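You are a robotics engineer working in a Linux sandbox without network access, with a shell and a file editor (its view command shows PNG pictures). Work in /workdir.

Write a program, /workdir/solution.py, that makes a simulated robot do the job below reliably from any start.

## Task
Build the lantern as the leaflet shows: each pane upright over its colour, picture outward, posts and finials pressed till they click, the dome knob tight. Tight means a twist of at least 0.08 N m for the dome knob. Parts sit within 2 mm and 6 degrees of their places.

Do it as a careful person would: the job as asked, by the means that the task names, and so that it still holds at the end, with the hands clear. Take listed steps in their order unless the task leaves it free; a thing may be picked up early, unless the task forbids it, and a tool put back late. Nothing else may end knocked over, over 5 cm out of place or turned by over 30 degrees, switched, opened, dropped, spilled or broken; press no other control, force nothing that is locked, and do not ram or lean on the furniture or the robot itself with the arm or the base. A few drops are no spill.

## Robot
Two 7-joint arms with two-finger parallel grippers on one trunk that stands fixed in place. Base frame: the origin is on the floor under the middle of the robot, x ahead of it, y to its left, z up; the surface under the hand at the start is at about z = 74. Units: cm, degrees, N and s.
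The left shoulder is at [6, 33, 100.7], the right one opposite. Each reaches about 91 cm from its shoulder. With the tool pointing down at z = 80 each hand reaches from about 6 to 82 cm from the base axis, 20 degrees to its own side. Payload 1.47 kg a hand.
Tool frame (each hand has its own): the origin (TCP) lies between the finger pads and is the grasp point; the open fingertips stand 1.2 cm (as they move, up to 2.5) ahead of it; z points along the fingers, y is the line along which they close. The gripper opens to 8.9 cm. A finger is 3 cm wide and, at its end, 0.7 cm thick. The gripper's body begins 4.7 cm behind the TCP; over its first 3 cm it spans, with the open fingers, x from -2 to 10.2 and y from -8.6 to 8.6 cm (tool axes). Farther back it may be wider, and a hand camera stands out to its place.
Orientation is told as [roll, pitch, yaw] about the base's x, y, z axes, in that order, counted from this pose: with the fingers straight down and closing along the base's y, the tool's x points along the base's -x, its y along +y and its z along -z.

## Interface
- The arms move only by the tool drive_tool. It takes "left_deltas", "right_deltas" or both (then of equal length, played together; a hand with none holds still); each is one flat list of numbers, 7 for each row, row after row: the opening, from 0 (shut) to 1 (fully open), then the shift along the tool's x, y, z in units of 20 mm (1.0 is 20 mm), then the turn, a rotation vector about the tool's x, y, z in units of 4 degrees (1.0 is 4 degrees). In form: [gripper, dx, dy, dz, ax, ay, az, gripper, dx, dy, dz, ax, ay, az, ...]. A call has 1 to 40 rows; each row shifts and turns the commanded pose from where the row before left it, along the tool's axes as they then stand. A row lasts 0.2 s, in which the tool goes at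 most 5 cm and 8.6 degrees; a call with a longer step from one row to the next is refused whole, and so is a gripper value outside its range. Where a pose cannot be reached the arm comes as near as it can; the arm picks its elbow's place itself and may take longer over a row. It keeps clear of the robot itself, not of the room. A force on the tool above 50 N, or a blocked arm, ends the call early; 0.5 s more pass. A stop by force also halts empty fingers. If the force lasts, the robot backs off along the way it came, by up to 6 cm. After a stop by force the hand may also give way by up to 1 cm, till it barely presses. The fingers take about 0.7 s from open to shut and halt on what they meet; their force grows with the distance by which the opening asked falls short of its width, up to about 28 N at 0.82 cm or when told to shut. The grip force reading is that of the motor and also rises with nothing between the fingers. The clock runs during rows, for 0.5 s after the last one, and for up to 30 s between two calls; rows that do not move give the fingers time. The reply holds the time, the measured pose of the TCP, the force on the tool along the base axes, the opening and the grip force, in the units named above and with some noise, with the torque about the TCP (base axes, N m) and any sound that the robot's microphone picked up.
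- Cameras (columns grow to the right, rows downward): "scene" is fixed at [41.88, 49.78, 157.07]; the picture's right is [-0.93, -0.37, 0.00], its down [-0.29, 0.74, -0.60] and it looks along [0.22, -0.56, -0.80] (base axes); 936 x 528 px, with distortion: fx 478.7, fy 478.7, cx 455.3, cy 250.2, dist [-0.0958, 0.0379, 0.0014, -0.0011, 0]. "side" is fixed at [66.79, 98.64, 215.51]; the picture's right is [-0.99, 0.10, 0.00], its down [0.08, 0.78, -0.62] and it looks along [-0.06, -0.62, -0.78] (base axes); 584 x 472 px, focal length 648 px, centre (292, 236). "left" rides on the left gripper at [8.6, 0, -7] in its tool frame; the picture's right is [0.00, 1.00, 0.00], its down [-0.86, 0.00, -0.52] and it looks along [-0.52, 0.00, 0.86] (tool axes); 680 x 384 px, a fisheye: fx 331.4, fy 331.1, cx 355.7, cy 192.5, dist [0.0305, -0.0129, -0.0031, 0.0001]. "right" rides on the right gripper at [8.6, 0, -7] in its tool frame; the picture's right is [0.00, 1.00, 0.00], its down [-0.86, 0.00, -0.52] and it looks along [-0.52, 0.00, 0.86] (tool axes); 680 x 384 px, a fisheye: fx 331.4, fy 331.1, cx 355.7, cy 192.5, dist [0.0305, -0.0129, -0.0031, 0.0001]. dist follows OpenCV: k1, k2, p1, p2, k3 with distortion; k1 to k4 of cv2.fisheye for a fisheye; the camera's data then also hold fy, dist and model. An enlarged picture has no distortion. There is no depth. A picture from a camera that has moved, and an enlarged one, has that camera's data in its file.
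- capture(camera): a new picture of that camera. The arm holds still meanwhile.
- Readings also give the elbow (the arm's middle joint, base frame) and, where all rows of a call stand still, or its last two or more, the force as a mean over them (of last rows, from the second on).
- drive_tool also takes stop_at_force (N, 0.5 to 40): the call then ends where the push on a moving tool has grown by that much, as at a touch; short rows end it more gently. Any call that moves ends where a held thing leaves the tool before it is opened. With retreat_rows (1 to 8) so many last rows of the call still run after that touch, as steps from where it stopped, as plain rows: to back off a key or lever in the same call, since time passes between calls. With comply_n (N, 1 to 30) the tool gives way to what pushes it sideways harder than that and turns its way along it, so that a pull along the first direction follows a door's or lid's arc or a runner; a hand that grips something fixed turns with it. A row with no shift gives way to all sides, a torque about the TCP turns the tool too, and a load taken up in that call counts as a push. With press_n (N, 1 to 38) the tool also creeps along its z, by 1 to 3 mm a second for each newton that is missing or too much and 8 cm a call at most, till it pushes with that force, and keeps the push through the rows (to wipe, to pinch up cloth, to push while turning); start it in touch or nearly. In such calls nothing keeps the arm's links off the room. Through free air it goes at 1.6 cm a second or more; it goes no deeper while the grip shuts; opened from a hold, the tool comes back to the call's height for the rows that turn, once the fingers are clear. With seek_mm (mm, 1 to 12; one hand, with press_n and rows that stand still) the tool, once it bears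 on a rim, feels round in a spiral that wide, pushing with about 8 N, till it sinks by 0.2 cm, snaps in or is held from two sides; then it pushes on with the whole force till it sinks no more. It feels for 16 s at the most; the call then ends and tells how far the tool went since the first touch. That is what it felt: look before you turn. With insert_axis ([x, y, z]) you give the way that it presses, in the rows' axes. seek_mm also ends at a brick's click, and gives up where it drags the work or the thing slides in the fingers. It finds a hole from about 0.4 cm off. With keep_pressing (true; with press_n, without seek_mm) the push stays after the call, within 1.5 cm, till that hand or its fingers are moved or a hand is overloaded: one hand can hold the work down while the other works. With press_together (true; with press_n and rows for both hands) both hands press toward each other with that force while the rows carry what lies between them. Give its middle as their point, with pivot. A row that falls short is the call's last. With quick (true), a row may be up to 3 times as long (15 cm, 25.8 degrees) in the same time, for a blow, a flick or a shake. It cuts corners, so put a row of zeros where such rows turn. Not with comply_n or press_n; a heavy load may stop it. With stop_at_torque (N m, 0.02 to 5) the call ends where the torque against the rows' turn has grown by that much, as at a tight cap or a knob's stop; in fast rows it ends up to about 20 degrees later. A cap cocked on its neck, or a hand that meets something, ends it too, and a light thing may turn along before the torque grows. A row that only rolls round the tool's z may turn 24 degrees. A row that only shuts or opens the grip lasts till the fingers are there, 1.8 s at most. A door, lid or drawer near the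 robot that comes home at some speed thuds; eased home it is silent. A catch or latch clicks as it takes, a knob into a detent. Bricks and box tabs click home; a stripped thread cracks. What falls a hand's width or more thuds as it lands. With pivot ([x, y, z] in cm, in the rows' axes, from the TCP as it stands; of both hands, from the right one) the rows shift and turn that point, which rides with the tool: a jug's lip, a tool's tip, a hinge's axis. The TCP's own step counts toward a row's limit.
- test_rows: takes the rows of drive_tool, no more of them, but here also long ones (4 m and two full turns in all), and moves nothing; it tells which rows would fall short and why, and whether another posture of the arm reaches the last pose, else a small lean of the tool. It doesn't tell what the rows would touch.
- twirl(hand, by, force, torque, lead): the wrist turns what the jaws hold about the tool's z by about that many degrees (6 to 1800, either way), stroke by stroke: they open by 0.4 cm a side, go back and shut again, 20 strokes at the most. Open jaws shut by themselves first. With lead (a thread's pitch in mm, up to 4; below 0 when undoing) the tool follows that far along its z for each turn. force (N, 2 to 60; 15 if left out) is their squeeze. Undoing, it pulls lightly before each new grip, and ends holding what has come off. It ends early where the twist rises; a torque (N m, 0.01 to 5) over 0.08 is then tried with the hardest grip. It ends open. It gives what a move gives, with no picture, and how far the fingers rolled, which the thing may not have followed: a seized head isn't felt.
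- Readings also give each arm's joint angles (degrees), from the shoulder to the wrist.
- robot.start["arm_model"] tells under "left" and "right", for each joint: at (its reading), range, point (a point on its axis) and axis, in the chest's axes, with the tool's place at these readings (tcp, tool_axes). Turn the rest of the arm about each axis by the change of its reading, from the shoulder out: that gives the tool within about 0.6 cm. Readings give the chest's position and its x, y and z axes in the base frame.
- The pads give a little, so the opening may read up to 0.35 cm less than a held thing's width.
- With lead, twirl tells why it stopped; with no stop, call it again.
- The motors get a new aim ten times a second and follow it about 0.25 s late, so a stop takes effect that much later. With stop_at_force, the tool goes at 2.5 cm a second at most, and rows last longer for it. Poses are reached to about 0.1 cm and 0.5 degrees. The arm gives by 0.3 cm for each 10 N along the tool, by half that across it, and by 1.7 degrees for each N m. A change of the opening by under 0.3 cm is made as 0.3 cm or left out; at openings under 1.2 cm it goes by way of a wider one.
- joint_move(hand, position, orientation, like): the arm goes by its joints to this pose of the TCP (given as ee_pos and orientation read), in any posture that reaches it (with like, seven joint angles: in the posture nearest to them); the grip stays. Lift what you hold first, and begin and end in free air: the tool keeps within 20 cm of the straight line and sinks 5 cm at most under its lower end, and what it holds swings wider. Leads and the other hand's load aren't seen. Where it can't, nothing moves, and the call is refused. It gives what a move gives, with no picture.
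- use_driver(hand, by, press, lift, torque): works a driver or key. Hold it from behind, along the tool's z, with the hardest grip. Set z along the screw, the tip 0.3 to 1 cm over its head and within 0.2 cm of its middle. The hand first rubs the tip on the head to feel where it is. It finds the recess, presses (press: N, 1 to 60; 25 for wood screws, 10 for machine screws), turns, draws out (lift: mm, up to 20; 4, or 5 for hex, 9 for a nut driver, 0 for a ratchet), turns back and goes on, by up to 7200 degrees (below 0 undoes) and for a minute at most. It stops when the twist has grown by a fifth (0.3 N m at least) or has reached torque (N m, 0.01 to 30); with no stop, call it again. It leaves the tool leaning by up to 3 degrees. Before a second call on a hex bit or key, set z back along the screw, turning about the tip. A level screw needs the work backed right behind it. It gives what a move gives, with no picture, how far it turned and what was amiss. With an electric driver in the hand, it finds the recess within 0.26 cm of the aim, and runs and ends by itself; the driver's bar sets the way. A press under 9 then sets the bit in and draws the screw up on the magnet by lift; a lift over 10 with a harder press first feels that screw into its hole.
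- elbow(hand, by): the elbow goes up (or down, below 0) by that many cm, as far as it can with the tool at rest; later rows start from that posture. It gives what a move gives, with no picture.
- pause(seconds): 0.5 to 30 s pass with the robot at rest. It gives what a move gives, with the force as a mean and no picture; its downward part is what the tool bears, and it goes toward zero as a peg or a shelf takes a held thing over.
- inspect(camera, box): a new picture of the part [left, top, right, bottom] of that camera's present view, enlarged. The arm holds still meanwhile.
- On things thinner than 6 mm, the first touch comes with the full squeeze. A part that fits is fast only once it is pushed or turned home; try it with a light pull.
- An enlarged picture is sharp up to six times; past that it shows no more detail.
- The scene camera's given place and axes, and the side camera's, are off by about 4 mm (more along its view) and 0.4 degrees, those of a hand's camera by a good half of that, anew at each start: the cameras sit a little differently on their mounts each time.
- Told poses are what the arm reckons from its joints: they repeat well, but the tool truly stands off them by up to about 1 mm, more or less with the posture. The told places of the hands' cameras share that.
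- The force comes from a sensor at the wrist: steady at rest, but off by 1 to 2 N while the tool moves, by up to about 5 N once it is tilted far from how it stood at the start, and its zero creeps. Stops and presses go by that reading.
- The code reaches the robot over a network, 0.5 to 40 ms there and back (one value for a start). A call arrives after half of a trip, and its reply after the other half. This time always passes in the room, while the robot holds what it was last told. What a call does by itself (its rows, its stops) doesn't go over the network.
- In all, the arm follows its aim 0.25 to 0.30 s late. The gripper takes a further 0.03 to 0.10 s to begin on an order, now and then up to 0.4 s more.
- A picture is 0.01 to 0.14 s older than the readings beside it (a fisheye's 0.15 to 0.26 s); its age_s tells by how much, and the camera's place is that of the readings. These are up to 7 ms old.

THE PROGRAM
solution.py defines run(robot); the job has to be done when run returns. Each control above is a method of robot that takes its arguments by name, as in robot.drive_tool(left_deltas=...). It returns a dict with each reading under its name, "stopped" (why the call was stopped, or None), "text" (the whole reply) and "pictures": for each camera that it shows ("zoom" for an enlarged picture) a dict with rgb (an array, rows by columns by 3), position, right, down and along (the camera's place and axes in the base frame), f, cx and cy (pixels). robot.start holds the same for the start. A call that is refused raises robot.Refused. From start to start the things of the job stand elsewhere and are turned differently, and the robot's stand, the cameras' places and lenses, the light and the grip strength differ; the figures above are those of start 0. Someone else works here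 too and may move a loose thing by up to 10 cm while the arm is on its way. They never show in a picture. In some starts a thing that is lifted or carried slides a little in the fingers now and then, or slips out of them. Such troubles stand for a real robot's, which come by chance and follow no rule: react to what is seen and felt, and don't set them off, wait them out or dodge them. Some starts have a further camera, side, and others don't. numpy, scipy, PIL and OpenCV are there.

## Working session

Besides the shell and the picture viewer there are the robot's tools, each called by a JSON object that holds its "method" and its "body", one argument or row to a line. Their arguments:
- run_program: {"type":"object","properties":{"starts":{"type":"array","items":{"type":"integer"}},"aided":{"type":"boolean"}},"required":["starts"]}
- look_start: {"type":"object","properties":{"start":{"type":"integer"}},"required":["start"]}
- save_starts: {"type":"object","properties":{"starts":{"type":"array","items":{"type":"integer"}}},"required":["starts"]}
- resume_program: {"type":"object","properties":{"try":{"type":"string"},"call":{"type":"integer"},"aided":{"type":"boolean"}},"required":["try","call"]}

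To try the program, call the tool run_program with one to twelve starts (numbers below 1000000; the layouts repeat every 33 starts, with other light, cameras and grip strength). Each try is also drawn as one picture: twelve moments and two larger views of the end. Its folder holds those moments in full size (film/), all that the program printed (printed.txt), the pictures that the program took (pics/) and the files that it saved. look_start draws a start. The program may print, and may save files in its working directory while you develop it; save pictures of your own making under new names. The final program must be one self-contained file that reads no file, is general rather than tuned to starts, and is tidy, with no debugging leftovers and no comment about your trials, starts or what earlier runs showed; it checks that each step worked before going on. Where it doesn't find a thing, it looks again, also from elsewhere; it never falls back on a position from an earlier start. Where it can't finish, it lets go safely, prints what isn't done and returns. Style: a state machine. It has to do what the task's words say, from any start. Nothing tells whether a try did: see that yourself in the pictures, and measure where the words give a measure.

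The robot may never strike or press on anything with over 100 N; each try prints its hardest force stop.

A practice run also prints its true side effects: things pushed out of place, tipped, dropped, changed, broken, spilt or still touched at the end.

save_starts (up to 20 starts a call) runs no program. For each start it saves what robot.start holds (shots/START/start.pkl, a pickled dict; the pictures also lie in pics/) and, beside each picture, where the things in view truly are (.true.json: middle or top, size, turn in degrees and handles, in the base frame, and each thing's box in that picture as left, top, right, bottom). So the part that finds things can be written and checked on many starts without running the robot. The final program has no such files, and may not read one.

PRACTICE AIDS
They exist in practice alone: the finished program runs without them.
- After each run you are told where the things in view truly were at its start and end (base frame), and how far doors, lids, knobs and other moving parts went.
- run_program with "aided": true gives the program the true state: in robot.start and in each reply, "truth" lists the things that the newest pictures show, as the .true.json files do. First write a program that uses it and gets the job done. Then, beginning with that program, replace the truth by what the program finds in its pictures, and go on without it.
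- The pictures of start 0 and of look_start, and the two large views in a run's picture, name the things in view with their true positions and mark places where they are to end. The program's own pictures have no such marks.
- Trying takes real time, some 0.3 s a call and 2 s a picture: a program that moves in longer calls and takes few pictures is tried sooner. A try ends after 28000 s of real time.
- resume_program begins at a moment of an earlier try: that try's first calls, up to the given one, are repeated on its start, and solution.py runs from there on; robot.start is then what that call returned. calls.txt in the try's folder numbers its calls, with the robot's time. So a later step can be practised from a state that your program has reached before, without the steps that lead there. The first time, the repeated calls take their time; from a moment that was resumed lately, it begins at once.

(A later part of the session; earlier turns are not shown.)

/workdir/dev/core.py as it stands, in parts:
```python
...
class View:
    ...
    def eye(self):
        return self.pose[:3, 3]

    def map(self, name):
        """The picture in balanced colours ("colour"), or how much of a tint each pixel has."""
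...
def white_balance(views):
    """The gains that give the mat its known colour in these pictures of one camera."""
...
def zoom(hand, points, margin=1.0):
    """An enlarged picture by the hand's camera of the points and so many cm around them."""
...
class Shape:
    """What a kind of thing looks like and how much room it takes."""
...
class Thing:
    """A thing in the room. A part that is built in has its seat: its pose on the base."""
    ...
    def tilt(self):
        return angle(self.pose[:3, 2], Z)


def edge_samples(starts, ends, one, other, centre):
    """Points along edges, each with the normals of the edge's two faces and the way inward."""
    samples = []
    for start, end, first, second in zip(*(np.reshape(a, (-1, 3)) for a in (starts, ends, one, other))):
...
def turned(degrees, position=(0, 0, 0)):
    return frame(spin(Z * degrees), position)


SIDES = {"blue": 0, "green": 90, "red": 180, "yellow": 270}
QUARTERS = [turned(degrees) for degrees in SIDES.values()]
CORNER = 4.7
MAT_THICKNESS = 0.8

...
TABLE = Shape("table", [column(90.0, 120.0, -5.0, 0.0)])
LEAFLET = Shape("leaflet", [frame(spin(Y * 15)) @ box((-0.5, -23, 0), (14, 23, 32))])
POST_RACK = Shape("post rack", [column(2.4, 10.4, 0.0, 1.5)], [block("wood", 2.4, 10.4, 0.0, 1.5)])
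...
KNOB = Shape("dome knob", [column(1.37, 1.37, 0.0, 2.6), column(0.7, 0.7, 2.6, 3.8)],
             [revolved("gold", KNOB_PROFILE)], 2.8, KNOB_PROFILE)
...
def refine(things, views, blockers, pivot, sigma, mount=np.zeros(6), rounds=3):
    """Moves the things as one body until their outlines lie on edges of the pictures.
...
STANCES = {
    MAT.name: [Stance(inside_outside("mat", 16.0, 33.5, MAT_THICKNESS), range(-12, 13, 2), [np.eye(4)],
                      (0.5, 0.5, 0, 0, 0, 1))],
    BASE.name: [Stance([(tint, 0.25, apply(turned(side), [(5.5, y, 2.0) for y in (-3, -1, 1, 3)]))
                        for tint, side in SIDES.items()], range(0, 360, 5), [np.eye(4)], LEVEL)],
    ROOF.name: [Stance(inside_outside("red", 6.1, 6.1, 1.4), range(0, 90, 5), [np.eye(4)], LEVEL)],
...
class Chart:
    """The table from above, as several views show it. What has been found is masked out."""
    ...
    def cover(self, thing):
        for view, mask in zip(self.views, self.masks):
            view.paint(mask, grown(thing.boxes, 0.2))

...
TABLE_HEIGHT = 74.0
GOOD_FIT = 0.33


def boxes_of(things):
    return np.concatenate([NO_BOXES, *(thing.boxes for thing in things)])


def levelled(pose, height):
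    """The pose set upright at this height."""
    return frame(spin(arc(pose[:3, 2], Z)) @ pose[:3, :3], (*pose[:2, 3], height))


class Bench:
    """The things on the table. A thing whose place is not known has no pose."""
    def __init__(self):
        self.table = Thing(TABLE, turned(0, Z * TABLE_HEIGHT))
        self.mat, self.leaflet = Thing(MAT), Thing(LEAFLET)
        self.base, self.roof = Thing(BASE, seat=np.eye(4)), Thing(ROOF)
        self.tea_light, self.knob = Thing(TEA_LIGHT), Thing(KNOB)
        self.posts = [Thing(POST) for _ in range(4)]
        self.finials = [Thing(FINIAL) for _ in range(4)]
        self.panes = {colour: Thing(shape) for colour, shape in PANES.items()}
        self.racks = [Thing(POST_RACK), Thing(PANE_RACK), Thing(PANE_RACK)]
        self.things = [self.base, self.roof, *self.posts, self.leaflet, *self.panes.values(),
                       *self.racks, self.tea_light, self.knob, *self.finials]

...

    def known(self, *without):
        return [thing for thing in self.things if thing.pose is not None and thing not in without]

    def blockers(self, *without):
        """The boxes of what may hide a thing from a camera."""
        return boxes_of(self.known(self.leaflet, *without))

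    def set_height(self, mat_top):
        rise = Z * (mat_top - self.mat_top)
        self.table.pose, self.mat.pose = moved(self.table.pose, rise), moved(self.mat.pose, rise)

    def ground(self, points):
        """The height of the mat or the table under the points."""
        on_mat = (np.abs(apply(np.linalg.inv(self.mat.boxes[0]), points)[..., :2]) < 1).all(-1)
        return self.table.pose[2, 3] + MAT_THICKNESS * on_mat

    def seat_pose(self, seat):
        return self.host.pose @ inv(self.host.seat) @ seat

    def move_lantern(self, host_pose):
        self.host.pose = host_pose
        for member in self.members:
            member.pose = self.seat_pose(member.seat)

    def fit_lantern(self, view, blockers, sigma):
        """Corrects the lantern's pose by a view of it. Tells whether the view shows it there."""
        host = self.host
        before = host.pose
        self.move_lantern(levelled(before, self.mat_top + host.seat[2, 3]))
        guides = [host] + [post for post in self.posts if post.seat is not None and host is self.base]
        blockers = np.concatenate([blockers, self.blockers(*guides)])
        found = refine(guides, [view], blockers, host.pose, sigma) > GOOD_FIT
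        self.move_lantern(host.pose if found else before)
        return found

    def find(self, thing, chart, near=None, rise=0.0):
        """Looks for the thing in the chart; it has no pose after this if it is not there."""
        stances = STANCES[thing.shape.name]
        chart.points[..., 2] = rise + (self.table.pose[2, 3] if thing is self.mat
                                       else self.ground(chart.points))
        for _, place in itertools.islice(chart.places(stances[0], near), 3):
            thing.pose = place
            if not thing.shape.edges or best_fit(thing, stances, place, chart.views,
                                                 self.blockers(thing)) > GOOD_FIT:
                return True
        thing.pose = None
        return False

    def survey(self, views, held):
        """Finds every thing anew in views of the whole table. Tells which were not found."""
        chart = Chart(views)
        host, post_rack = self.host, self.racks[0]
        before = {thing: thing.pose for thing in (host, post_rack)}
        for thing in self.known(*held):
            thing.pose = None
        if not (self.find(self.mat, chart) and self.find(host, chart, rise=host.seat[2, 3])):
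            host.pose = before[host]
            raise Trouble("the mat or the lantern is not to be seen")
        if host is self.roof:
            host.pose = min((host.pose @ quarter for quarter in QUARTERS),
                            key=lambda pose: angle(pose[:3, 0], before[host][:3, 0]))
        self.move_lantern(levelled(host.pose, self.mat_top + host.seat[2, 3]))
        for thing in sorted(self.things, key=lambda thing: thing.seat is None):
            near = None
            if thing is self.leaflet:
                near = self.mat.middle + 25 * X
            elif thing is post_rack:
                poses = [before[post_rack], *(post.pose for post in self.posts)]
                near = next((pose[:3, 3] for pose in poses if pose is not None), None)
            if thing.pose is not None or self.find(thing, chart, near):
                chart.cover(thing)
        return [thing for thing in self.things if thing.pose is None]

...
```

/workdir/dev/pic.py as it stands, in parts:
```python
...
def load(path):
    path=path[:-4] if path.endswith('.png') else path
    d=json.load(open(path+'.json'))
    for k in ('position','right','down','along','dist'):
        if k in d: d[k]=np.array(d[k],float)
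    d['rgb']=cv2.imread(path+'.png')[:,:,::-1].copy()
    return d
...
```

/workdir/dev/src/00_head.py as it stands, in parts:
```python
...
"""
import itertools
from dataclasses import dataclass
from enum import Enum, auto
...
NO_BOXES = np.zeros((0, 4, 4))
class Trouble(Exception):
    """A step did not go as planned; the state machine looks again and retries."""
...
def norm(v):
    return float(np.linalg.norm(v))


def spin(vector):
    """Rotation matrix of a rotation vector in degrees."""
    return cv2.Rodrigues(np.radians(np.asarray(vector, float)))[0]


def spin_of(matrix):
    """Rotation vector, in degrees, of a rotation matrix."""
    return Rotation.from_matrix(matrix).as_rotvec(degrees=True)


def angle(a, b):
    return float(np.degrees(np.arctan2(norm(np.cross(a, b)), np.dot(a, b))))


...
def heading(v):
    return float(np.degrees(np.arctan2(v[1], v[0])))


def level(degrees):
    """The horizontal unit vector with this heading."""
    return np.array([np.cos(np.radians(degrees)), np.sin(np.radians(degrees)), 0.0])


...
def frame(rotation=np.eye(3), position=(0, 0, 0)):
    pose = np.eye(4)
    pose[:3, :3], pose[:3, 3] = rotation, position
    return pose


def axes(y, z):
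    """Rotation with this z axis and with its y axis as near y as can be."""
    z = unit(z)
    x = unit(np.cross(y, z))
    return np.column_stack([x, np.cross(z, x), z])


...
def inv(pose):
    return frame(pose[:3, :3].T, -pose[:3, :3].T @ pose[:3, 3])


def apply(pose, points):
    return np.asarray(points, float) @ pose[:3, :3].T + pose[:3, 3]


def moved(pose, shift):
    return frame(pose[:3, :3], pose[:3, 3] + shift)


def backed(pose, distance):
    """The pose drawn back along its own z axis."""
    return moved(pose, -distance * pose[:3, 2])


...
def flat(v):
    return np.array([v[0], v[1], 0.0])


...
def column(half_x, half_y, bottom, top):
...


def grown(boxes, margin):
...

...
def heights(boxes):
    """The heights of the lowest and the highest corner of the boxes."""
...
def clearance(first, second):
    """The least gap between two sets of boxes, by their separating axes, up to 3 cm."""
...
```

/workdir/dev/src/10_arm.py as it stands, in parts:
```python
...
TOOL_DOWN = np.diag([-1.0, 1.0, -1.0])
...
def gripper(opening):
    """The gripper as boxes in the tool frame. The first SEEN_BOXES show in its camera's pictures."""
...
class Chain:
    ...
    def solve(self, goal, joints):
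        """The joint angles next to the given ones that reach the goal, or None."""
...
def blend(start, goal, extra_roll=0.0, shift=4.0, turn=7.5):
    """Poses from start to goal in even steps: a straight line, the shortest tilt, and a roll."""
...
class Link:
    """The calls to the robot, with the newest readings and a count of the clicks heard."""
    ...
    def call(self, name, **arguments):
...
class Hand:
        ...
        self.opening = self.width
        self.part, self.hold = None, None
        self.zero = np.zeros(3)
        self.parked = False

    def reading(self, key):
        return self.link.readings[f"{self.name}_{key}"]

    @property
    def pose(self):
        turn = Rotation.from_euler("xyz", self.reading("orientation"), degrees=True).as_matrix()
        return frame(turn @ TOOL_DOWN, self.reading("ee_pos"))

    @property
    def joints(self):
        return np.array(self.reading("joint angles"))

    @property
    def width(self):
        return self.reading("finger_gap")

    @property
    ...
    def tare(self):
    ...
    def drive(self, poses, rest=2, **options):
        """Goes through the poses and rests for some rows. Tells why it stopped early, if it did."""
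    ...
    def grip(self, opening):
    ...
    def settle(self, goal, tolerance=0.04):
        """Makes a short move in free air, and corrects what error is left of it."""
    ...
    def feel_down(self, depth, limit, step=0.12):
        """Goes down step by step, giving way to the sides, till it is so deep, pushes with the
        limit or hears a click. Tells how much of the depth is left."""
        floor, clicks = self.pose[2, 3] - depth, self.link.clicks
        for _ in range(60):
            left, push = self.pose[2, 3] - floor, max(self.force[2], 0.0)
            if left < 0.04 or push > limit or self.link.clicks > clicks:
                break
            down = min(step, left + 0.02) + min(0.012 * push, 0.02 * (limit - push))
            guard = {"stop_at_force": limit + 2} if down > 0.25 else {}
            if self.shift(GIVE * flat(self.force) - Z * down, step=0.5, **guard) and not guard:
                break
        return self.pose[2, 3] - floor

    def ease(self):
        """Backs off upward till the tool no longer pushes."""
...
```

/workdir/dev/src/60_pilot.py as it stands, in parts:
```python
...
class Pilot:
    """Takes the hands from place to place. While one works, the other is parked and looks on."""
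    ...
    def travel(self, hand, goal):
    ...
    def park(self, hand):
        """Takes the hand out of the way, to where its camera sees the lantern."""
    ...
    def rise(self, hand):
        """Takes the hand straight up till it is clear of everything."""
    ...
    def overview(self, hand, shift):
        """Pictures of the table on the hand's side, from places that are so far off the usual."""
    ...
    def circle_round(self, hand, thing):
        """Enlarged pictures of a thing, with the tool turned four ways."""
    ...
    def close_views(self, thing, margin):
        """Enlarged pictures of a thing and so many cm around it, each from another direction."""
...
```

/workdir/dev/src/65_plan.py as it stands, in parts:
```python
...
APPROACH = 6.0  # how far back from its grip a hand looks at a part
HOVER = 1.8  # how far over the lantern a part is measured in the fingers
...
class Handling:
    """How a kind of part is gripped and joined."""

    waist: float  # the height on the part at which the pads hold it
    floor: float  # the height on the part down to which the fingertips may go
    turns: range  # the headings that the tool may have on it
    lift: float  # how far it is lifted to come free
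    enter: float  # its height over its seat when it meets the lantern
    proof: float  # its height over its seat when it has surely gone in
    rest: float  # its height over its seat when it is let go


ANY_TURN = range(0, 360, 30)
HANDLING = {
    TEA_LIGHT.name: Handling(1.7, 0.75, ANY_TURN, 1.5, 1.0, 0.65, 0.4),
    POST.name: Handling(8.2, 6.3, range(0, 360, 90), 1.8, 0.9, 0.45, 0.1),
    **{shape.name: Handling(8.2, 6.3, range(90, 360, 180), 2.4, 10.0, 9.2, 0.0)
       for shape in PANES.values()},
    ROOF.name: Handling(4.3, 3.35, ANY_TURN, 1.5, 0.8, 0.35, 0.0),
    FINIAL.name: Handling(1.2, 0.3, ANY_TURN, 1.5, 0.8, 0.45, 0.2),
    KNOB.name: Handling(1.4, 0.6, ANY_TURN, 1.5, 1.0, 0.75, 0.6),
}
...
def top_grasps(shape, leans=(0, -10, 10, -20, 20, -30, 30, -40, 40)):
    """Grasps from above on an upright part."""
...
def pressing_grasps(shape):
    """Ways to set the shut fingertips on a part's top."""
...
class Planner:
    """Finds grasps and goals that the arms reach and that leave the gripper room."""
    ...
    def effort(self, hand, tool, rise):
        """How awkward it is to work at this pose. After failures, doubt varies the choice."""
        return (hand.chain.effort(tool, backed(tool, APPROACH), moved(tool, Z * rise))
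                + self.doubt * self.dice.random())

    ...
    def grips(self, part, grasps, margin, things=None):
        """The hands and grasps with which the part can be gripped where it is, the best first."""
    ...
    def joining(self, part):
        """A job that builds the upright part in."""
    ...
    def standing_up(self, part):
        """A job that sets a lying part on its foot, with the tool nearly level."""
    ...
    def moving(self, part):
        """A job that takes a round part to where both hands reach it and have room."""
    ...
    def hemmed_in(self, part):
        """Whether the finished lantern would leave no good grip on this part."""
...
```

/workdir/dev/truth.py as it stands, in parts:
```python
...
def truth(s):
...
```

```bash
cd /workdir && python3 - <<'E'
p='dev/src/10_arm.py'; s=open(p).read()
s=s.replace('''guard = {"stop_at_force": limit + 2} if down > 0.25 else {}''','''guard = {"stop_at_force": limit + 2} if step > 0.25 else {}''')
open(p,'w').write(s)

p='dev/src/30_shapes.py'; s=open(p).read()
s=s.replace('''        return angle(self.pose[:3, 2], Z)
''','''        return angle(self.pose[:3, 2], Z)

    @property
    def lies(self):
        return self.tilt > 45
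''')
s=s.replace('''CORNER = 4.7
''','''CORNER = 4.7
''')
s=s.replace('''LEAFLET = Shape(''','''LANTERN = Shape("lantern", [column(6.3, 6.3, 0.0, 15.5)])
LEAFLET = Shape(''')
open(p,'w').write(s)

p='dev/src/50_bench.py'; s=open(p).read()
s=s.replace('''GOOD_FIT = 0.33
''','''GOOD_FIT = 0.33
ANY_TURN = range(0, 360, 30)
''')
s=s.replace('''        self.things = [self.base''','''        self.steps = [[self.tea_light], self.posts, *([pane] for pane in self.panes.values()),
                      [self.roof], self.finials, [self.knob]]
        self.things = [self.base''')
s=s.replace('''    def known(self, *without):''','''    @property
    def finished(self):
        """The room that the finished lantern will take."""
        return Thing(LANTERN, self.base.pose)

    def known(self, *without):''')
s=s.replace('''    def set_height(self''','''    def ceiling(self, things):
        """A height that none of the things comes up to but the leaflet, wherever they stand."""
        if self.mat.pose is None:
            return TABLE_HEIGHT + 30
        tops = [heights(thing.boxes)[1] for thing in things if thing is not self.leaflet]
        return max(self.mat_top + 11.5, *tops)

    def set_height(self''')
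s=s.replace('''    def move_lantern(self''','''    def free_seats(self, part):
        """For each place that the part may go to, the farthest first, its seats there."""
        corners = [apply(quarter, (CORNER, CORNER, 0)) for quarter in QUARTERS]
        corners.sort(key=lambda corner: -apply(self.base.pose, corner) @ (1, 0.1, 0))
        if part in self.posts:
            places, turns = [corner + Z * 2.0 for corner in corners], SIDES.values()
        elif part in self.finials:
            places, turns = [corner + Z * 12.6 for corner in corners], ANY_TURN
        elif part is self.roof:
            places, turns = [Z * 11.2], SIDES.values()
        elif part in (self.tea_light, self.knob):
            places, turns = [Z * (15.8 if part is self.knob else 1.0)], ANY_TURN
        else:
            side = next(SIDES[colour] for colour, pane in self.panes.items() if pane is part)
            places, turns = [CORNER * level(side) + Z * 2.0], [side]
        return [[turned(turn, place) for turn in turns] for place in places
                if all(norm(member.seat[:3, 3] - place) > 0.5 for member in self.members)]

    def free_spots(self, part):
        """Places on the mat with room around them, also beside the finished lantern."""
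        obstacles = np.concatenate([boxes_of(self.known(part)), grown(self.finished.boxes, 4.5)])
        spots = apply(self.mat.pose, [(x, y, MAT_THICKNESS) for x in np.arange(-13, 14, 2)
                                      for y in np.arange(-30, 31, 2.5)])
        room = column(1.4, 1.4, 0.0, 3.0)[None]
        return [spot for spot in spots if clearance(turned(0, spot) @ room, obstacles) > 2.2]

    def move_lantern(self''')
old=s[s.index('    def survey(self'):]
new='''    def tidy(self, thing):
        """Sets a round thing upright if it nearly is; turns its x axis down if it lies."""
        axis, origin = thing.pose[:3, 2], thing.pose[:3, 3]
        if thing.shape.profile and thing.lies:
            thing.pose = frame(axes(np.cross(Z, axis), axis), origin)
        elif thing.shape.profile and thing.tilt < 8:
            thing.pose = levelled(turned(0, thing.middle), self.ground(thing.middle))

    def find_lantern(self, chart):
        host, before = self.host, self.host.pose
        for member in self.members:
            member.pose = None
        found = self.find(self.mat, chart) and self.find(host, chart, rise=host.seat[2, 3])
        if found and host is self.roof:
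            host.pose = min((host.pose @ quarter for quarter in QUARTERS),
                            key=lambda pose: angle(pose[:3, 0], before[:3, 0]))
        if found or before is not None:
            self.move_lantern(levelled(host.pose if found else before, self.mat_top + host.seat[2, 3]))
        if not found:
            raise Trouble("the mat or the lantern is not to be seen")

    def survey(self, views, held):
        """Finds every thing anew in views of the whole table. Tells which were not found."""
        chart = Chart(views)
        fixtures = {thing: thing.pose for thing in (self.leaflet, *self.racks)}
        for thing in self.known(*held, *self.members):
            thing.pose = None
        self.find_lantern(chart)
        for thing in sorted(self.things, key=lambda thing: thing.seat is None):
            near = None
            if thing is self.leaflet:
                near = self.mat.middle + 25 * X
            elif thing is self.racks[0]:
                poses = [fixtures[thing], *(post.pose for post in self.posts)]
                near = next((pose[:3, 3] for pose in poses if pose is not None), None)
            if thing.pose is None and not self.find(thing, chart, near):
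                thing.pose = fixtures.get(thing)
            if thing.pose is not None and thing not in held:
                chart.cover(thing)
        return [thing for thing in self.things if thing.pose is None]

    def find_again(self, thing, views):
        """Looks for a thing near its last place in close views of that place."""
        last = thing.middle
        chart = Chart(views, last[:2] - 9, last[:2] + 9)
        for other in self.known(thing):
            chart.cover(other)
        if len(views) < 2 or not self.find(thing, chart):
            raise Trouble(f"the {thing.shape.name} is not where it was")

    def fit_loose(self, part, view):
        """Corrects a loose part's pose by a view of it. Tells whether it is still in its place."""
        before = part.middle
        sigma = np.minimum(STANCES[part.shape.name][-part.lies].sigma, (0.4, 0.4, 0.08, 2.5, 2.5, 10))
        pivot = frame(np.eye(3) if part.lies else part.pose[:3, :3], before)
        support = refine([part], [view], self.blockers(part), pivot, sigma)
        self.tidy(part)
        return support > GOOD_FIT and norm(part.middle - before) < 1.0

    def sits(self, part, seat, height, view):
        """Whether the view shows the part so high over this seat."""
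        expected = moved(self.seat_pose(seat), Z * height)
        seen = Thing(part.shape, expected)
        pivot = frame(expected[:3, :3], seen.middle)
        support = refine([seen], [view], self.blockers(part), pivot, (0.15, 0.15, 0.15, 1.5, 1.5, 1.5))
        return (support > GOOD_FIT and norm(seen.middle - pivot[:3, 3]) < 0.35
                and norm(spin_of(seen.pose[:3, :3].T @ expected[:3, :3])) < 5)
'''
s=s.replace(old,new)
s=s.replace('''                                                 self.blockers(thing)) > GOOD_FIT:
                return True
        thing.pose = None
        return False''','''                                                 self.blockers(thing)) > GOOD_FIT:
                self.tidy(thing)
                return True
        thing.pose = None
        return False''')
s=s.replace('''    def fit_lantern(self, view, blockers, sigma):
        """Corrects the lantern's pose by a view of it. Tells whether the view shows it there."""''','''    def fit_lantern(self, view):
        """Corrects the lantern's pose by a view of it. Tells whether the view shows it there."""''')
s=s.replace('''        blockers = np.concatenate([blockers, self.blockers(*guides)])
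        found = refine(guides, [view], blockers, host.pose, sigma) > GOOD_FIT
''','''        sigma = (0.3, 0.3, 0.15, 0.4, 0.4, 1.5)
        found = refine(guides, [view], self.blockers(*guides), host.pose, sigma) > GOOD_FIT
''')
open(p,'w').write(s)
p='dev/src/65_plan.py'; s=open(p).read()
s=s.replace('''ANY_TURN = range(0, 360, 30)
''','')
open(p,'w').write(s)
E
cat > dev/src/70_builder.py <<'E'


# ---------------------------------------------------------------------------------------------
# The state machine
# ---------------------------------------------------------------------------------------------

PATIENCE = 10  # failures in a row after which the job is given up
TOUCH = 4.0  # N with which a part is felt into its place
PRESS = 42.0  # N up to which a post or a finial is pressed till it clicks
TWIST = 0.12  # N m to which the knob is tightened
IN_HAND = np.array([0.3, 0.12, 0.4, 0.7, 3.0, 0.7])  # how a part may sit off its planned hold
SEARCH = [(0, 0), (0.14, 0), (-0.14, 0), (0, 0.14), (0, -0.14), (0.26, 0), (-0.26, 0)]


class State(Enum):
    SURVEY = auto()
    CHOOSE = auto()
    PICK = auto()
    SET_DOWN = auto()
    JOIN = auto()
    VERIFY = auto()
    FASTEN = auto()
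    CHECK = auto()
    RECOVER = auto()
    FINISH = auto()
    DONE = auto()


class Builder:
    """Each state is a method of the same name that returns the next state or raises Trouble."""

    def __init__(self, robot):
        self.link = Link(robot)
        self.bench = Bench()
        self.pilot = Pilot(self.link, self.bench)
        self.planner = Planner(self.pilot, self.bench)
        self.job = None
        self.calibrated = False
        self.unfastened = []
        self.failures = 0

    def run(self):
        state = State.SURVEY
        while state is not State.DONE:
            self.planner.doubt = 0.5 * self.failures
            try:
                state = getattr(self, state.name.lower())()
            except Trouble as trouble:
                print(f"{state.name.lower()}: {trouble}")
                self.failures += 1
                state = State.RECOVER if self.failures < PATIENCE else State.FINISH

    def survey(self):
        """Looks over the whole table, after a failure from other places, and finds every thing."""
        bench, pilot = self.bench, self.pilot
        shift = self.planner.dice.uniform(-1, 1, 3) * (3, 6, 2) * min(self.failures, 1)
        views = {hand: pilot.overview(hand, shift) for hand in pilot.hands}
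        if not all(views.values()):
            raise Trouble("a hand cannot get to where it sees the table")
        if not self.calibrated:
            self.calibrate(views)
        missing = bench.survey(sum(views.values(), []), pilot.held)
        if missing and self.failures < 2:
            raise Trouble(f"the {missing[0].shape.name} is not to be seen")
        return State.CHOOSE

    def calibrate(self, views):
        """Finds each camera's colour cast, and how it sits on its mount, by views of the base."""
        bench, base = self.bench, self.bench.base
        for hand in views:
            hand.gain = white_balance(views[hand])
        bench.find_lantern(Chart(sum(views.values(), [])))
        for hand in reversed(views):
            self.pilot.park(self.pilot.other(hand))
            hand.opening, hand.mount = 0.0, np.eye(4)
            pictures = views[hand] + self.pilot.circle_round(hand, base)
            if refine([base], pictures, NO_BOXES, base.pose, (0.3, 0.3, 0.08, 0.3, 0.3, 1.5),
                      (0.2, 0.2, 0.3, 0.4, 0.4, 0.4)) < GOOD_FIT:
                raise Trouble("the base is not where it was")
        bench.set_height(base.pose[2, 3])
        self.calibrated = True

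    def choose(self):
        """Takes up the next step of the leaflet and plans it."""
        bench, planner = self.bench, self.planner
        if self.pilot.held:
            return State.SET_DOWN if self.job.seat is None else State.JOIN
        if self.unfastened:
            return State.FASTEN
        step = next((step for step in bench.steps if any(part.seat is None for part in step)), None)
        if step is None:
            return State.CHECK
        parts = [part for part in step if part.seat is None and part.pose is not None]
        if not parts:
            raise Trouble(f"the {step[0].shape.name} is not to be seen")
        part = min(parts, key=lambda part: 100 * part.lies + norm(flat(part.middle))
                   + 20 * planner.doubt * planner.dice.random())
        early = [] if step is not bench.posts else [
            small for small in (*bench.finials, bench.knob)
            if small.pose is not None and planner.hemmed_in(small)]
        part = early[0] if early else part
        if part.shape.profile:
            bench.find_again(part, list(itertools.islice(self.pilot.close_views(part, 5.0), 2)))
        self.job = None if early else planner.standing_up(part) if part.lies else planner.joining(part)
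        if not self.job and part.shape.profile:
            self.job = planner.moving(part)
        if not self.job:
            raise Trouble(f"there is no way to handle the {part.shape.name}")
        return State.PICK

    def pick(self):
        """Looks at the part from just over it, grips it and lifts it free."""
        hand, part, grasp = self.job.hand, self.job.part, self.job.grasp
        hand.opening = grasp.opening
        self.pilot.travel(hand, backed(part.pose @ inv(grasp.hold), APPROACH))
        if not self.bench.fit_loose(part, zoom(hand, part.corners, 1.5)):
            raise Trouble(f"the {part.shape.name} is not where it was")
        self.approach(hand, part.pose @ inv(grasp.hold))
        hand.grip(0.0)
        if not -0.4 < hand.width - grasp.width < 0.3 or hand.width < grasp.width / 2:
            hand.grip(grasp.opening)
            raise Trouble(f"the fingers did not close well on the {part.shape.name}")
        hand.part, hand.hold = part, inv(hand.pose) @ part.pose
        if hand.shift(Z * HANDLING[part.shape.name].lift, step=0.6):
            raise Trouble(f"the {part.shape.name} does not come free")
        return State.SET_DOWN if self.job.seat is None else State.JOIN

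    @staticmethod
    def approach(hand, tool):
        """Brings the open fingers around a part."""
        hand.settle(backed(tool, APPROACH - 0.5), 0.06)
        hand.tare()
        hand.drive(blend(hand.pose, tool, shift=0.5), stop_at_force=8)
        short = norm(hand.pose[:3, 3] - tool[:3, 3])
        hand.ease()
        if short > 0.3:
            raise Trouble("the fingers met something on their way down")

    def let_go(self):
        hand = self.job.hand
        hand.ease()
        hand.part = None
        hand.grip(max(self.job.grasp.opening, hand.width + 1.0))
        hand.drive(blend(hand.pose, backed(hand.pose, APPROACH), shift=1.2), rest=4)

    def set_down(self):
        """Sets the part down on the mat by touch. One that is set on its foot tips upright."""
        hand, part = self.job.hand, self.job.part
        tool = self.job.goal @ inv(hand.hold)
        self.pilot.travel(hand, moved(tool, Z * 3.0))
        hand.settle(moved(tool, Z * 0.8), 0.1)
        hand.tare()
        if hand.feel_down(1.2, 1.5) > 1.0:
            raise Trouble(f"something is in the way of the {part.shape.name}")
        self.let_go()
        if not part.lies:
            part.pose = levelled(part.pose, self.bench.mat_top)
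        return State.CHOOSE

    def join(self):
        """Lines the part up over its seat, feels it in and lets it go."""
        hand, part = self.job.hand, self.job.part
        how = HANDLING[part.shape.name]
        self.pilot.travel(hand, self.over_seat(how.enter + HOVER))
        for _ in range(3):
            self.measure_hold()
            error = inv(hand.pose) @ self.over_seat(how.enter + HOVER)
            if norm(error[:3, 3]) < 0.5 and norm(spin_of(error[:3, :3])) < 3:
                break
            hand.settle(self.over_seat(how.enter + HOVER), 0.1)
        across = hand.pose[:3, 1]
        for along, aside in SEARCH:
            offset = along * np.cross(across, Z) + aside * across
            hand.settle(moved(self.over_seat(how.enter + 0.3), offset))
            hand.tare()
            if hand.feel_down(how.enter + 0.3 - how.proof, TOUCH) < 0.1:
                break
            hand.ease()
            hand.shift(Z * 0.4)
        else:
            raise Trouble(f"the {part.shape.name} does not go in")
        clicks = self.link.clicks
        if how.proof > 1.0:
            hand.feel_down(how.proof - 0.6, TOUCH + 2, step=1.5)
        height = hand.pose[2, 3] - self.over_seat(how.rest)[2, 3]
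        if hand.feel_down(height + 0.3, TOUCH) > 0.65:
            raise Trouble(f"the {part.shape.name} sticks on its way in")
        self.let_go()
        if how.fastened and self.link.clicks == clicks:
            self.unfastened.append(part)
        return State.VERIFY

    def over_seat(self, height):
        """The tool's pose with the part that it holds so high over its seat."""
        return moved(self.bench.seat_pose(self.job.seat), Z * height) @ inv(self.job.hand.hold)

    def measure_hold(self):
        """Finds the lantern, and how the part sits in the fingers, with both hands' cameras."""
        bench, hand, part = self.bench, self.job.hand, self.job.part
        scene = np.concatenate([bench.host.corners, part.corners])
        views = [zoom(hand, scene), zoom(self.pilot.other(hand), scene)]
        views[1].fingers = hand.pose @ gripper(hand.width)
        if not bench.fit_lantern(views[0]):
            raise Trouble("the lantern is not where it was")
        host = bench.host.pose
        if bench.fit_lantern(views[1]):
            views[1].tool = host @ inv(bench.host.pose) @ views[1].tool
        else:
            del views[1]
        bench.move_lantern(host)
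        pivot = frame(hand.pose[:3, :3], apply(part.pose, Z * HANDLING[part.shape.name].waist))
        fits = []
        for scale in (1.0, 3.0):
            part.pose = hand.pose @ hand.hold
            sigma = IN_HAND * (scale, 1, scale, 1, scale, 1)
            fits.append((refine([part], views, bench.blockers(part), pivot, sigma) - 0.02 * scale, part.pose))
        support, part.pose = max(fits, key=lambda fit: fit[0])
        if support < GOOD_FIT:
            raise Trouble(f"the {part.shape.name} is not to be made out in the fingers")
        hand.hold = inv(hand.pose) @ part.pose

    def verify(self):
        """Looks, from several sides if need be, whether the part has stayed in its seat."""
        bench, part, seat = self.bench, self.job.part, self.job.seat
        rest = HANDLING[part.shape.name].rest * (part in self.unfastened)
        views = itertools.chain([zoom(self.job.hand, part.corners, 2.0)],
                                itertools.islice(self.pilot.close_views(part, 2.0), 3))
        if not any(bench.sits(part, seat, rest, view) for view in views):
            self.unfastened = []
            raise Trouble(f"the {part.shape.name} is not in its place")
        part.seat, part.pose = seat, bench.seat_pose(seat)
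        self.failures = 0
        return State.CHOOSE

    def fasten(self):
        """Presses a post or a finial home with the fingertips, or screws the knob tight."""
        bench, part = self.bench, self.unfastened[0]
        screwed = part is bench.knob
        grasps = list(top_grasps(KNOB, leans=[0]) if screwed else pressing_grasps(part.shape))
        rest = Z * HANDLING[part.shape.name].rest
        for hand, grasp in self.planner.grips(part, grasps, 0.25):
            self.pilot.park(self.pilot.other(hand))
            hand.opening = grasp.opening
            if self.pilot.fly(hand, backed(part.pose @ inv(grasp.hold), APPROACH)):
                break
        else:
            raise Trouble(f"there is no way to fasten the {part.shape.name}")
        if not bench.fit_lantern(zoom(hand, np.concatenate([bench.host.corners, part.corners]))):
            raise Trouble("the lantern is not where it was")
        tool = moved(part.pose, rest) @ inv(grasp.hold)
        done = self.screw(hand, tool) if screwed else self.press(hand, tool)
        hand.drive(blend(hand.pose, backed(hand.pose, APPROACH - 2), shift=1.5))
        if not done:
            raise Trouble(f"the {part.shape.name} " + ("is not tight" if screwed else "did not click"))
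        self.unfastened.remove(part)
        self.failures = 0
        return State.CHOOSE

    def press(self, hand, tool):
        hand.settle(moved(tool, Z * 0.5), 0.08)
        hand.tare()
        clicks = self.link.clicks
        hand.feel_down(1.5, PRESS)
        hand.ease()
        return self.link.clicks > clicks

    def screw(self, hand, tool):
        self.approach(hand, tool)
        for _ in range(4):
            reply = self.link.call("twirl", hand=hand.name, by=1080, force=15, torque=TWIST, lead=1.0)
            if "rose to the torque" in str(reply["stopped"]):
                return True
        return False

    def check(self):
        """Looks over the finished lantern once more."""
        bench = self.bench
        doubtful = [bench.roof, *bench.finials, bench.knob]
        for view in itertools.islice(self.pilot.close_views(bench.roof, 3.0), 4):
            if bench.fit_lantern(view):
                doubtful = [part for part in doubtful if not bench.sits(part, part.seat, 0.0, view)]
            if not doubtful:
                return State.FINISH
        if bench.roof not in doubtful:
            for part in doubtful:
                part.seat = None
        raise Trouble(f"the {doubtful[0].shape.name} is not in its place")

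    def recover(self):
        """Takes the hands clear of everything before the table is looked over again."""
        for hand in self.pilot.hands:
            self.pilot.rise(hand)
        return State.SURVEY

    def finish(self):
        """Lets go, takes the hands clear and tells what is not done."""
        for hand in self.pilot.hands:
            with contextlib.suppress(Trouble):
                self.pilot.rise(hand)
                self.pilot.park(hand)
        undone = [f"{part.shape.name} not {'built in' if part.seat is None else 'fastened'}"
                  for step in self.bench.steps for part in step
                  if part.seat is None or part in self.unfastened]
        print("Not done: " + ", ".join(undone) if undone else "The lantern is built.")
        return State.DONE


def run(robot):
    Builder(robot).run()
E
python3 - <<'E'
p='/workdir/dev/src/00_head.py'; s=open(p).read()
s=s.replace("import itertools\n","import contextlib\nimport itertools\n")
open(p,'w').write(s)
p='/workdir/dev/src/65_plan.py'; s=open(p).read()
s=s.replace('''    rest: float  # its height over its seat when it is let go
''','''    rest: float  # its height over its seat when it is let go
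    fastened: bool = False  # whether it is pressed or screwed home after that
''')
s=s.replace("1.8, 0.9, 0.45, 0.1)","1.8, 0.9, 0.45, 0.1, True)").replace("1.5, 0.8, 0.45, 0.2)","1.5, 0.8, 0.45, 0.2, True)").replace("1.5, 1.0, 0.75, 0.6)","1.5, 1.0, 0.75, 0.6, True)")
s=s.replace('''                + self.doubt * self.dice.random())''','''                + 0.4 * hand.parked + self.doubt * self.dice.random())''')
open(p,'w').write(s)
E
cat > /workdir/dev/plantest.py <<'E'
"""offline: plan every step of every layout with true poses and a kinematic stand-in for the robot"""
import sys; sys.path.insert(0,'/workdir/dev')
from off import *
from truth import truth
import core
class Fake:
    class Refused(Exception): pass
    def __init__(s,n):
        s.start=pickle.load(open(f'/workdir/shots/{n}/start.pkl','rb')); s.r=dict(s.start); s.hands={}; s.tests=0
    def capture(s,camera): return s.r
    def walk(s,kw):
        (k,rows),=[(k,v) for k,v in kw.items() if k.endswith('deltas')]
        h=s.hands[k[:-7]]; p=h.pose; q=h.joints; worst=0; ok=True
        for r in np.reshape(rows,(-1,7)):
            goal=p@frame(spin(r[4:]*4),r[1:4]*2)
            for g in blend(p,goal,shift=8,turn=20):
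                q2=h.chain.solve(g,q)
                if q2 is None: ok=False
                else: q=q2
                if abs(q[6])>195: ok=False
            p=goal
        return h,p,q,r[0],ok
    def drive_tool(s,**kw):
        h,p,q,o,ok=s.walk(kw)
        s.r=dict(s.r); n=h.name
        s.r[n+'_ee_pos']=p[:3,3]; s.r[n+'_orientation']=Rotation.from_matrix(p[:3,:3]@TOOL_DOWN).as_euler('xyz',degrees=True); s.r[n+'_joint angles']=q
        s.r[n+'_finger_gap']=o*8.9; s.r['stopped']=None
        return s.r
    def test_rows(s,**kw):
        s.tests+=1
        return {'text':'ok' if s.walk(kw)[-1] else 'fall short'}
def setup(n):
    F=Fake(n); link=Link(F); B=Bench(); P=Pilot(link,B); F.hands={h.name:h for h in P.hands}
    T=truth(n); g=[t for t in T if t['name']=='green pane'][0]['centre']; b=np.array([round(g[0]+11.2),round(g[1]-16.3),74.8])
    B.base.pose=turned(0,b); B.mat.pose=turned(0,b+[-2.5,0,-0.8]); B.leaflet.pose=turned(0,b+[17,0,-0.8])
    B.racks[0].pose=turned(0,b+[10,-21.5,0]); B.racks[1].pose=turned(0,b+[-11,21.5,0]); B.racks[2].pose=turned(0,b+[5,21.5,0])
    posts=iter(B.posts); fin=iter(B.finials); rng=np.random.default_rng(n)
    for t in T:
        c=np.array(t['centre']); nm=t['name']
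        if nm=='grooved post': next(posts).pose=turned(0,(*c[:2],76.3))
        elif nm.endswith('pane'): B.panes[nm.split()[0]].pose=turned(180,(*c[:2],75.4))
        elif nm=='lantern roof': B.roof.pose=turned(t['yaw'],(*c[:2],74.8))
        elif nm in('corner finial','dome knob','battery tea light'):
            th={'d':B.knob,'b':B.tea_light}.get(nm[0]) or next(fin)
            R=spin(Z*(t['yaw']+rng.choice([0,90,180,270])))@spin(Y*t['tilt'])
            th.pose=frame(R,c-R@Z*t['size'][2]/2); B.tidy(th)
    return F,link,B,P,Planner(P,B),b
def describe(job,b):
    t=job.part.pose@inv(job.grasp.hold); g=job.goal@inv(job.grasp.hold)
    return f"{job.hand.name[0].upper()}[{angle(t[:3,2],-Z):.0f}°/{heading(t[:3,0]):.0f}>{angle(g[:3,2],-Z):.0f}°/{heading(g[:3,0]):.0f} c{job.grasp.cost:.1f}]"
def do(job,P,B):
    h=job.hand; h.opening=job.grasp.opening
    P.travel(h,backed(job.part.pose@inv(job.grasp.hold),APPROACH))
    how=HANDLING[job.part.shape.name]
    h.opening=job.grasp.width; h.drive(blend(h.pose,moved(job.part.pose@inv(job.grasp.hold),Z*how.lift)))
    h.part,h.hold=job.part,job.grasp.hold; job.part.pose=h.pose@h.hold
    P.travel(h,moved(job.goal,Z*(3 if job.seat is None else how.enter+HOVER))@inv(h.hold))
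    h.part=None; h.opening=job.grasp.opening; job.part.pose=job.goal
    h.drive(blend(h.pose,backed(moved(job.goal,Z*how.rest)@inv(job.grasp.hold),APPROACH)))
    if job.seat is not None: job.part.seat=job.seat
    elif not job.part.lies: job.part.pose=levelled(job.goal,74.8)
    else: B.tidy(job.part)
if __name__=='__main__':
  for n in map(int,sys.argv[1:]):
    F,link,B,P,pl,b=setup(n); out=[]; t0=time.time()
    try:
        for step in B.steps:
            if step is B.posts:
                for small in (*B.finials,B.knob):
                    if pl.hemmed_in(small):
                        j=pl.moving(small); out.append(f'clear{(small.middle-b)[:2].round(0)}'+(describe(j,b)+str((j.goal[:3,3]-b)[:2].round(0)) if j else 'NONE'))
                        if j: do(j,P,B)
            for part in sorted(step,key=lambda p:norm(flat(p.middle))):
                for k in range(5):
                    t1=time.time()
                    j=pl.standing_up(part) if part.lies else pl.joining(part); kind='up' if part.lies else part.shape.name[:4]
                    if not j and part.shape.profile: j=pl.moving(part); kind='MOVE'+str((part.middle-b).round(0))
                    if not j: out.append('NONE:'+part.shape.name+str((part.middle-b).round(0))); break
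                    if kind not in('up',) and (j.grasp.cost>0.1 or 'MOVE' in kind) or j.grasp.cost>1.2 or time.time()-t1>4: out.append(kind+describe(j,b)+(f'{time.time()-t1:.0f}s' if time.time()-t1>4 else ''))
                    do(j,P,B)
                    if j.seat is not None:
                        if HANDLING[part.shape.name].fastened:
                            gs=list(top_grasps(KNOB,[0]) if part is B.knob else pressing_grasps(part.shape)); r=next(pl.grips(part,gs,0.25),None)
                            if r is None: out.append('NOFASTEN')
                            elif r[1].cost>0: out.append(f'press{r[1].cost*5:.0f}')
                        break
    except Trouble as e: out.append(f'TROUBLE {e} {part.shape.name} {describe(j,b)}')
    print(n,b[:2],f'{time.time()-t0:.0f}s',F.tests,' '.join(out),flush=True)
E
cd /workdir && python3 dev/build.py && timeout 500 python3 dev/plantest.py 0 1 23
```

```text
0 [59.  1.] 7s 72 tea L[10°/180>10°/180 c1.2] clear[-9. -8.]L[0°/-172>0°/180 c0.6][-15.  -8.] postR[10°/-90>10°/180 c1.2] MOVE[-15.  -1.   1.]L[0°/-159>0°/-60 c0.6] finiR[10°/135>10°/180 c1.2]
1 [64.  6.] 6s 69 clear[-11.  -8.]L[0°/-42>0°/180 c0.6][-15. -12.] postR[20°/-90>20°/180 c2.4] postR[20°/-90>20°/180 c2.4] press10 postR[10°/-90>10°/180 c1.2] blueL[10°/-90>10°/90 c1.2] roofR[10°/157>10°/-120 c1.2] finiL[10°/-165>10°/180 c1.2] press10 domeR[10°/165>10°/180 c1.2]
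23 [64. -9.] 8s 66 clear[ 9. -8.]R[0°/81>0°/120 c1.6][-16.   1.] clear[13.  2.]R[10°/-161>10°/180 c1.7][-15.   5.] press10 NONE:blue pane[ 5. 16.  6.] yellL[20°/90>20°/180 c2.4] finiR[10°/135>10°/180 c1.2] press10 MOVE[-21. -24.   0.]R[26°/29>0°/60 c2.9]
```

```bash
cd /workdir && (timeout 560 python3 dev/plantest.py $(seq 2 17) > /tmp/p1.txt & timeout 560 python3 dev/plantest.py $(seq 18 32) > /tmp/p2.txt; wait); cat /tmp/p1.txt /tmp/p2.txt
```

```text
2 [54. -4.] 6s 72 clear[10.  3.]R[0°/151>0°/180 c0.6][-15.  -5.] MOVE[-15. -16.   1.]R[0°/-5>0°/90 c2.6]
3 [54.  1.] 8s 70 NONE:tea light[14.  2.  0.] clear[-13.  -8.]R[0°/-178>0°/120 c1.1][-12. -14.] clear[-11.  -4.]R[0°/-21>0°/180 c0.6][-15. -10.] MOVE[-20. -16.   0.]R[10°/117>0°/180 c6.0]
4 [54. -4.] 6s 65 MOVE[-21. -11.   0.]R[0°/166>0°/-180 c1.1] upR[10°/0>69°/75 c3.2]
5 [59.  6.] 8s 74 clear[12. -5.]L[10°/149>10°/-180 c1.7][-16. -18.] clear[-11.  -2.]L[0°/-75>0°/180 c0.6][-15.  -8.] clear[-10.   4.]L[0°/-73>0°/-60 c0.6][-13. -23.] postR[10°/-90>10°/180 c1.2] finiR[10°/165>10°/180 c1.2] upL[10°/-128>69°/-90 c3.2]
6 [64.  1.] 6s 70 clear[10. -5.]L[20°/-24>20°/-60 c2.7][-15.  -8.] clear[9. 0.]L[20°/-70>20°/-60 c3.2][-16. -12.] postR[20°/-90>20°/180 c2.4] press10 postR[10°/-90>10°/180 c1.2] press10 blueL[20°/90>20°/-90 c2.9] yellL[10°/90>10°/180 c1.2] roofR[10°/150>10°/-120 c1.2] finiR[20°/165>20°/-150 c2.4] press10 finiR[10°/135>10°/180 c1.2] press10 domeR[10°/135>10°/180 c1.2]
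7 [64.  6.] 9s 63 clear[ 3. -8.]R[0°/70>0°/60 c1.6][-15. -12.] postR[20°/-90>20°/180 c2.4] postR[20°/-90>20°/180 c2.4] press10 postR[10°/-90>10°/180 c1.2] blueL[10°/-90>10°/90 c1.2] roofR[10°/150>10°/-120 c1.2] NONE:finial[-22. -28.   0.] finiL[10°/-165>10°/180 c1.2] press10 finiR[10°/165>10°/180 c1.2] domeR[10°/165>10°/180 c1.2]
8 [49. -4.] 7s 72 tea L[10°/-120>10°/-30 c1.2] clear[  4. -12.]R[10°/145>0°/-90 c3.2][  1. -15.] MOVE[-17.  -2.   1.]R[0°/-171>0°/60 c0.6] upR[0°/-82>69°/75 c1.4]
9 [59.  1.] 5s 64 postR[10°/-90>10°/180 c1.2] finiR[10°/165>10°/180 c1.2] upR[10°/56>69°/75 c2.0]
10 [49.  1.] 8s 74 clear[  4. -12.]R[0°/129>0°/180 c1.1][-11. -15.] clear[ -8. -10.]R[0°/44>0°/180 c0.6][-15.  -5.] MOVE[ -2. -12.   1.]L[10°/-136>10°/-180 c2.2]
11 [59. -4.] 5s 58 blueL[10°/-90>10°/90 c1.2] yellL[10°/90>10°/180 c1.2] NONE:finial[17.  4.  0.]
12 [59.  1.] 8s 71 tea R[10°/180>10°/180 c1.2] clear[  6. -12.]R[10°/21>10°/-0 c3.4][-13. -15.] postR[10°/-90>10°/180 c1.2] finiR[10°/165>10°/180 c1.2] MOVE[-14.  -9.   1.]R[0°/-166>0°/60 c0.6] finiL[10°/-150>10°/180 c1.2]
13 [64. -4.] 6s 66 clear[-10.   3.]R[0°/-101>0°/0 c0.6][-15.  -5.] postR[10°/-90>10°/180 c1.2] press10 NONE:blue pane[ 5. 16.  6.] yellL[20°/90>20°/180 c2.4] finiR[10°/165>10°/180 c1.2] press10 press10 MOVE[-14. -35.   0.]R[0°/-94>0°/-90 c2.6]
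14 [54. 11.] 5s 65 upL[0°/-134>69°/-75 c1.4] upR[10°/-35>69°/75 c3.2]
15 [64. -4.] 7s 67 clear[-9. -6.]L[0°/-172>0°/30 c2.1][-15.  -1.] clear[11. -2.]R[20°/150>20°/-180 c2.7][-16. -12.] postR[10°/-90>10°/180 c1.2] press10 NONE:blue pane[ 5. 16.  6.] yellL[20°/90>20°/180 c2.4] finiR[10°/135>10°/180 c1.2] press10 press10
16 [54.  6.] 7s 61 finiR[10°/165>10°/180 c1.2] MOVE[-11.  -0.   1.]R[10°/-169>10°/-180 c1.7] NONE:finial[16. -6.  0.]
17 [64. -9.] 6s 65 press10 NONE:blue pane[ 5. 16.  6.] yellL[20°/90>20°/180 c2.4] upR[0°/-33>69°/75 c1.4] finiR[10°/135>10°/180 c1.2] press10 MOVE[-15.  -6.   1.]L[0°/-157>0°/-60 c0.6]
18 [49. -4.] 6s 67 MOVE[-14.   7.   1.]R[0°/138>0°/0 c0.6]
19 [64.  1.] 6s 67 tea L[10°/-0>10°/180 c1.2] clear[-9. -2.]L[0°/-0>0°/-60 c0.6][-15.  -8.] postR[20°/-90>20°/180 c2.4] press10 postR[10°/-90>10°/180 c1.2] press10 blueL[20°/90>20°/-90 c2.9] yellL[10°/90>10°/180 c1.2] roofR[10°/150>10°/-120 c1.2] finiR[20°/165>20°/-150 c2.4] press10 finiR[10°/135>10°/180 c1.2] press10 domeR[10°/135>10°/180 c1.2]
20 [54.  6.] 10s 63 clear[ -1. -10.]L[0°/-76>0°/30 c2.1][ -9. -16.] NONE:finial[-19. -38.   0.]
21 [59. -9.] 6s 68 blueR[10°/-90>10°/90 c1.2] yellL[10°/90>10°/180 c1.2] upR[10°/-53>69°/75 c3.2] upR[0°/-88>69°/75 c1.4] MOVE[  1. -15.   1.]R[0°/4>0°/150 c2.6] upR[10°/37>69°/75 c2.0]
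22 [49.  1.] 6s 66 upL[10°/-88>69°/-90 c3.2] upL[10°/-71>69°/-90 c3.2] upR[10°/134>69°/75 c3.2] upR[20°/100>69°/75 c3.0]
23 [64. -9.] 8s 66 clear[ 9. -8.]R[0°/81>0°/120 c1.6][-16.   1.] clear[13.  2.]R[10°/-161>10°/180 c1.7][-15.   5.] press10 NONE:blue pane[ 5. 16.  6.] yellL[20°/90>20°/180 c2.4] finiR[10°/135>10°/180 c1.2] press10 MOVE[-21. -24.   0.]R[26°/29>0°/60 c2.9]
24 [59. -4.] 6s 68 tea R[10°/180>10°/30 c1.2] clear[-10.  -9.]R[0°/-5>0°/60 c0.6][-15.  -4.] blueL[10°/-90>10°/90 c1.2] yellL[10°/90>10°/180 c1.2] finiL[10°/-150>10°/180 c1.2]
25 [59. -4.] 7s 55 tea R[40°/-0>40°/30 c6.0] clear[11. 10.]NONE blueL[10°/-90>10°/90 c1.2] yellL[10°/90>10°/180 c1.2] upR[9°/135>69°/75 c4.2] finiL[10°/-150>10°/180 c1.2] MOVE[11. 10.  1.]L[14°/150>10°/-180 c3.9] TROUBLE the left hand finds no way finial L[14°/150>10°/-180 c3.9]
26 [64.  1.] 6s 66 tea R[20°/180>20°/180 c2.4] clear[-12.  -3.]R[0°/-85>0°/120 c0.6][-15. -26.] postR[20°/-90>20°/180 c2.4] press10 postR[10°/-90>10°/180 c1.2] press10 blueL[20°/90>20°/-90 c2.9] yellL[10°/90>10°/180 c1.2] roofR[10°/150>10°/-120 c1.2] finiR[20°/165>20°/-150 c2.4] press10 finiR[10°/135>10°/180 c1.2] press10 domeR[10°/135>10°/180 c1.2]
27 [49. -4.] 6s 69 clear[13.  4.]R[10°/148>0°/0 c2.9][ -7. -15.] upR[10°/31>69°/75 c3.2] MOVE[-12. -36.   0.]R[0°/-108>0°/120 c1.1] upR[10°/-60>69°/75 c3.7]
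28 [59. -4.] 7s 71 clear[-10.  -2.]R[0°/49>0°/60 c0.6][-15.  -4.] blueL[10°/-90>10°/90 c1.2] yellL[10°/90>10°/180 c1.2] MOVE[-13.   6.   1.]R[0°/137>0°/-60 c1.1]
29 [64. -4.] 5s 60 tea R[10°/180>10°/180 c1.2] clear[-10.  -7.]R[0°/120>0°/120 c0.6][-15.  -6.] postR[10°/-90>10°/180 c1.2] press10 NONE:blue pane[ 5. 16.  6.] yellL[20°/90>20°/180 c2.4] finiR[10°/180>10°/180 c1.2] press10 press10 upR[10°/-79>69°/75 c3.2]
30 [59.  6.] 6s 64 NONE:tea light[14. -2.  0.] clear[-9. -8.]R[0°/64>0°/120 c0.6][-15. -18.] postR[10°/-90>10°/180 c1.2] finiR[10°/165>10°/-150 c1.2]
31 [59. -9.] 2s 6 clear[10. -9.]R[10°/81>0°/-90 c3.7][-15.  -5.] TROUBLE the right hand finds no way tea light R[10°/81>0°/-90 c3.7]
32 [59. -4.] 6s 67 tea L[10°/-150>10°/180 c1.2] clear[11. -6.]R[10°/81>0°/120 c3.4][-16. -14.] blueL[10°/-90>10°/90 c1.2] yellL[10°/90>10°/180 c1.2] upR[4°/156>69°/75 c2.0] upR[10°/-106>69°/75 c3.2]
```

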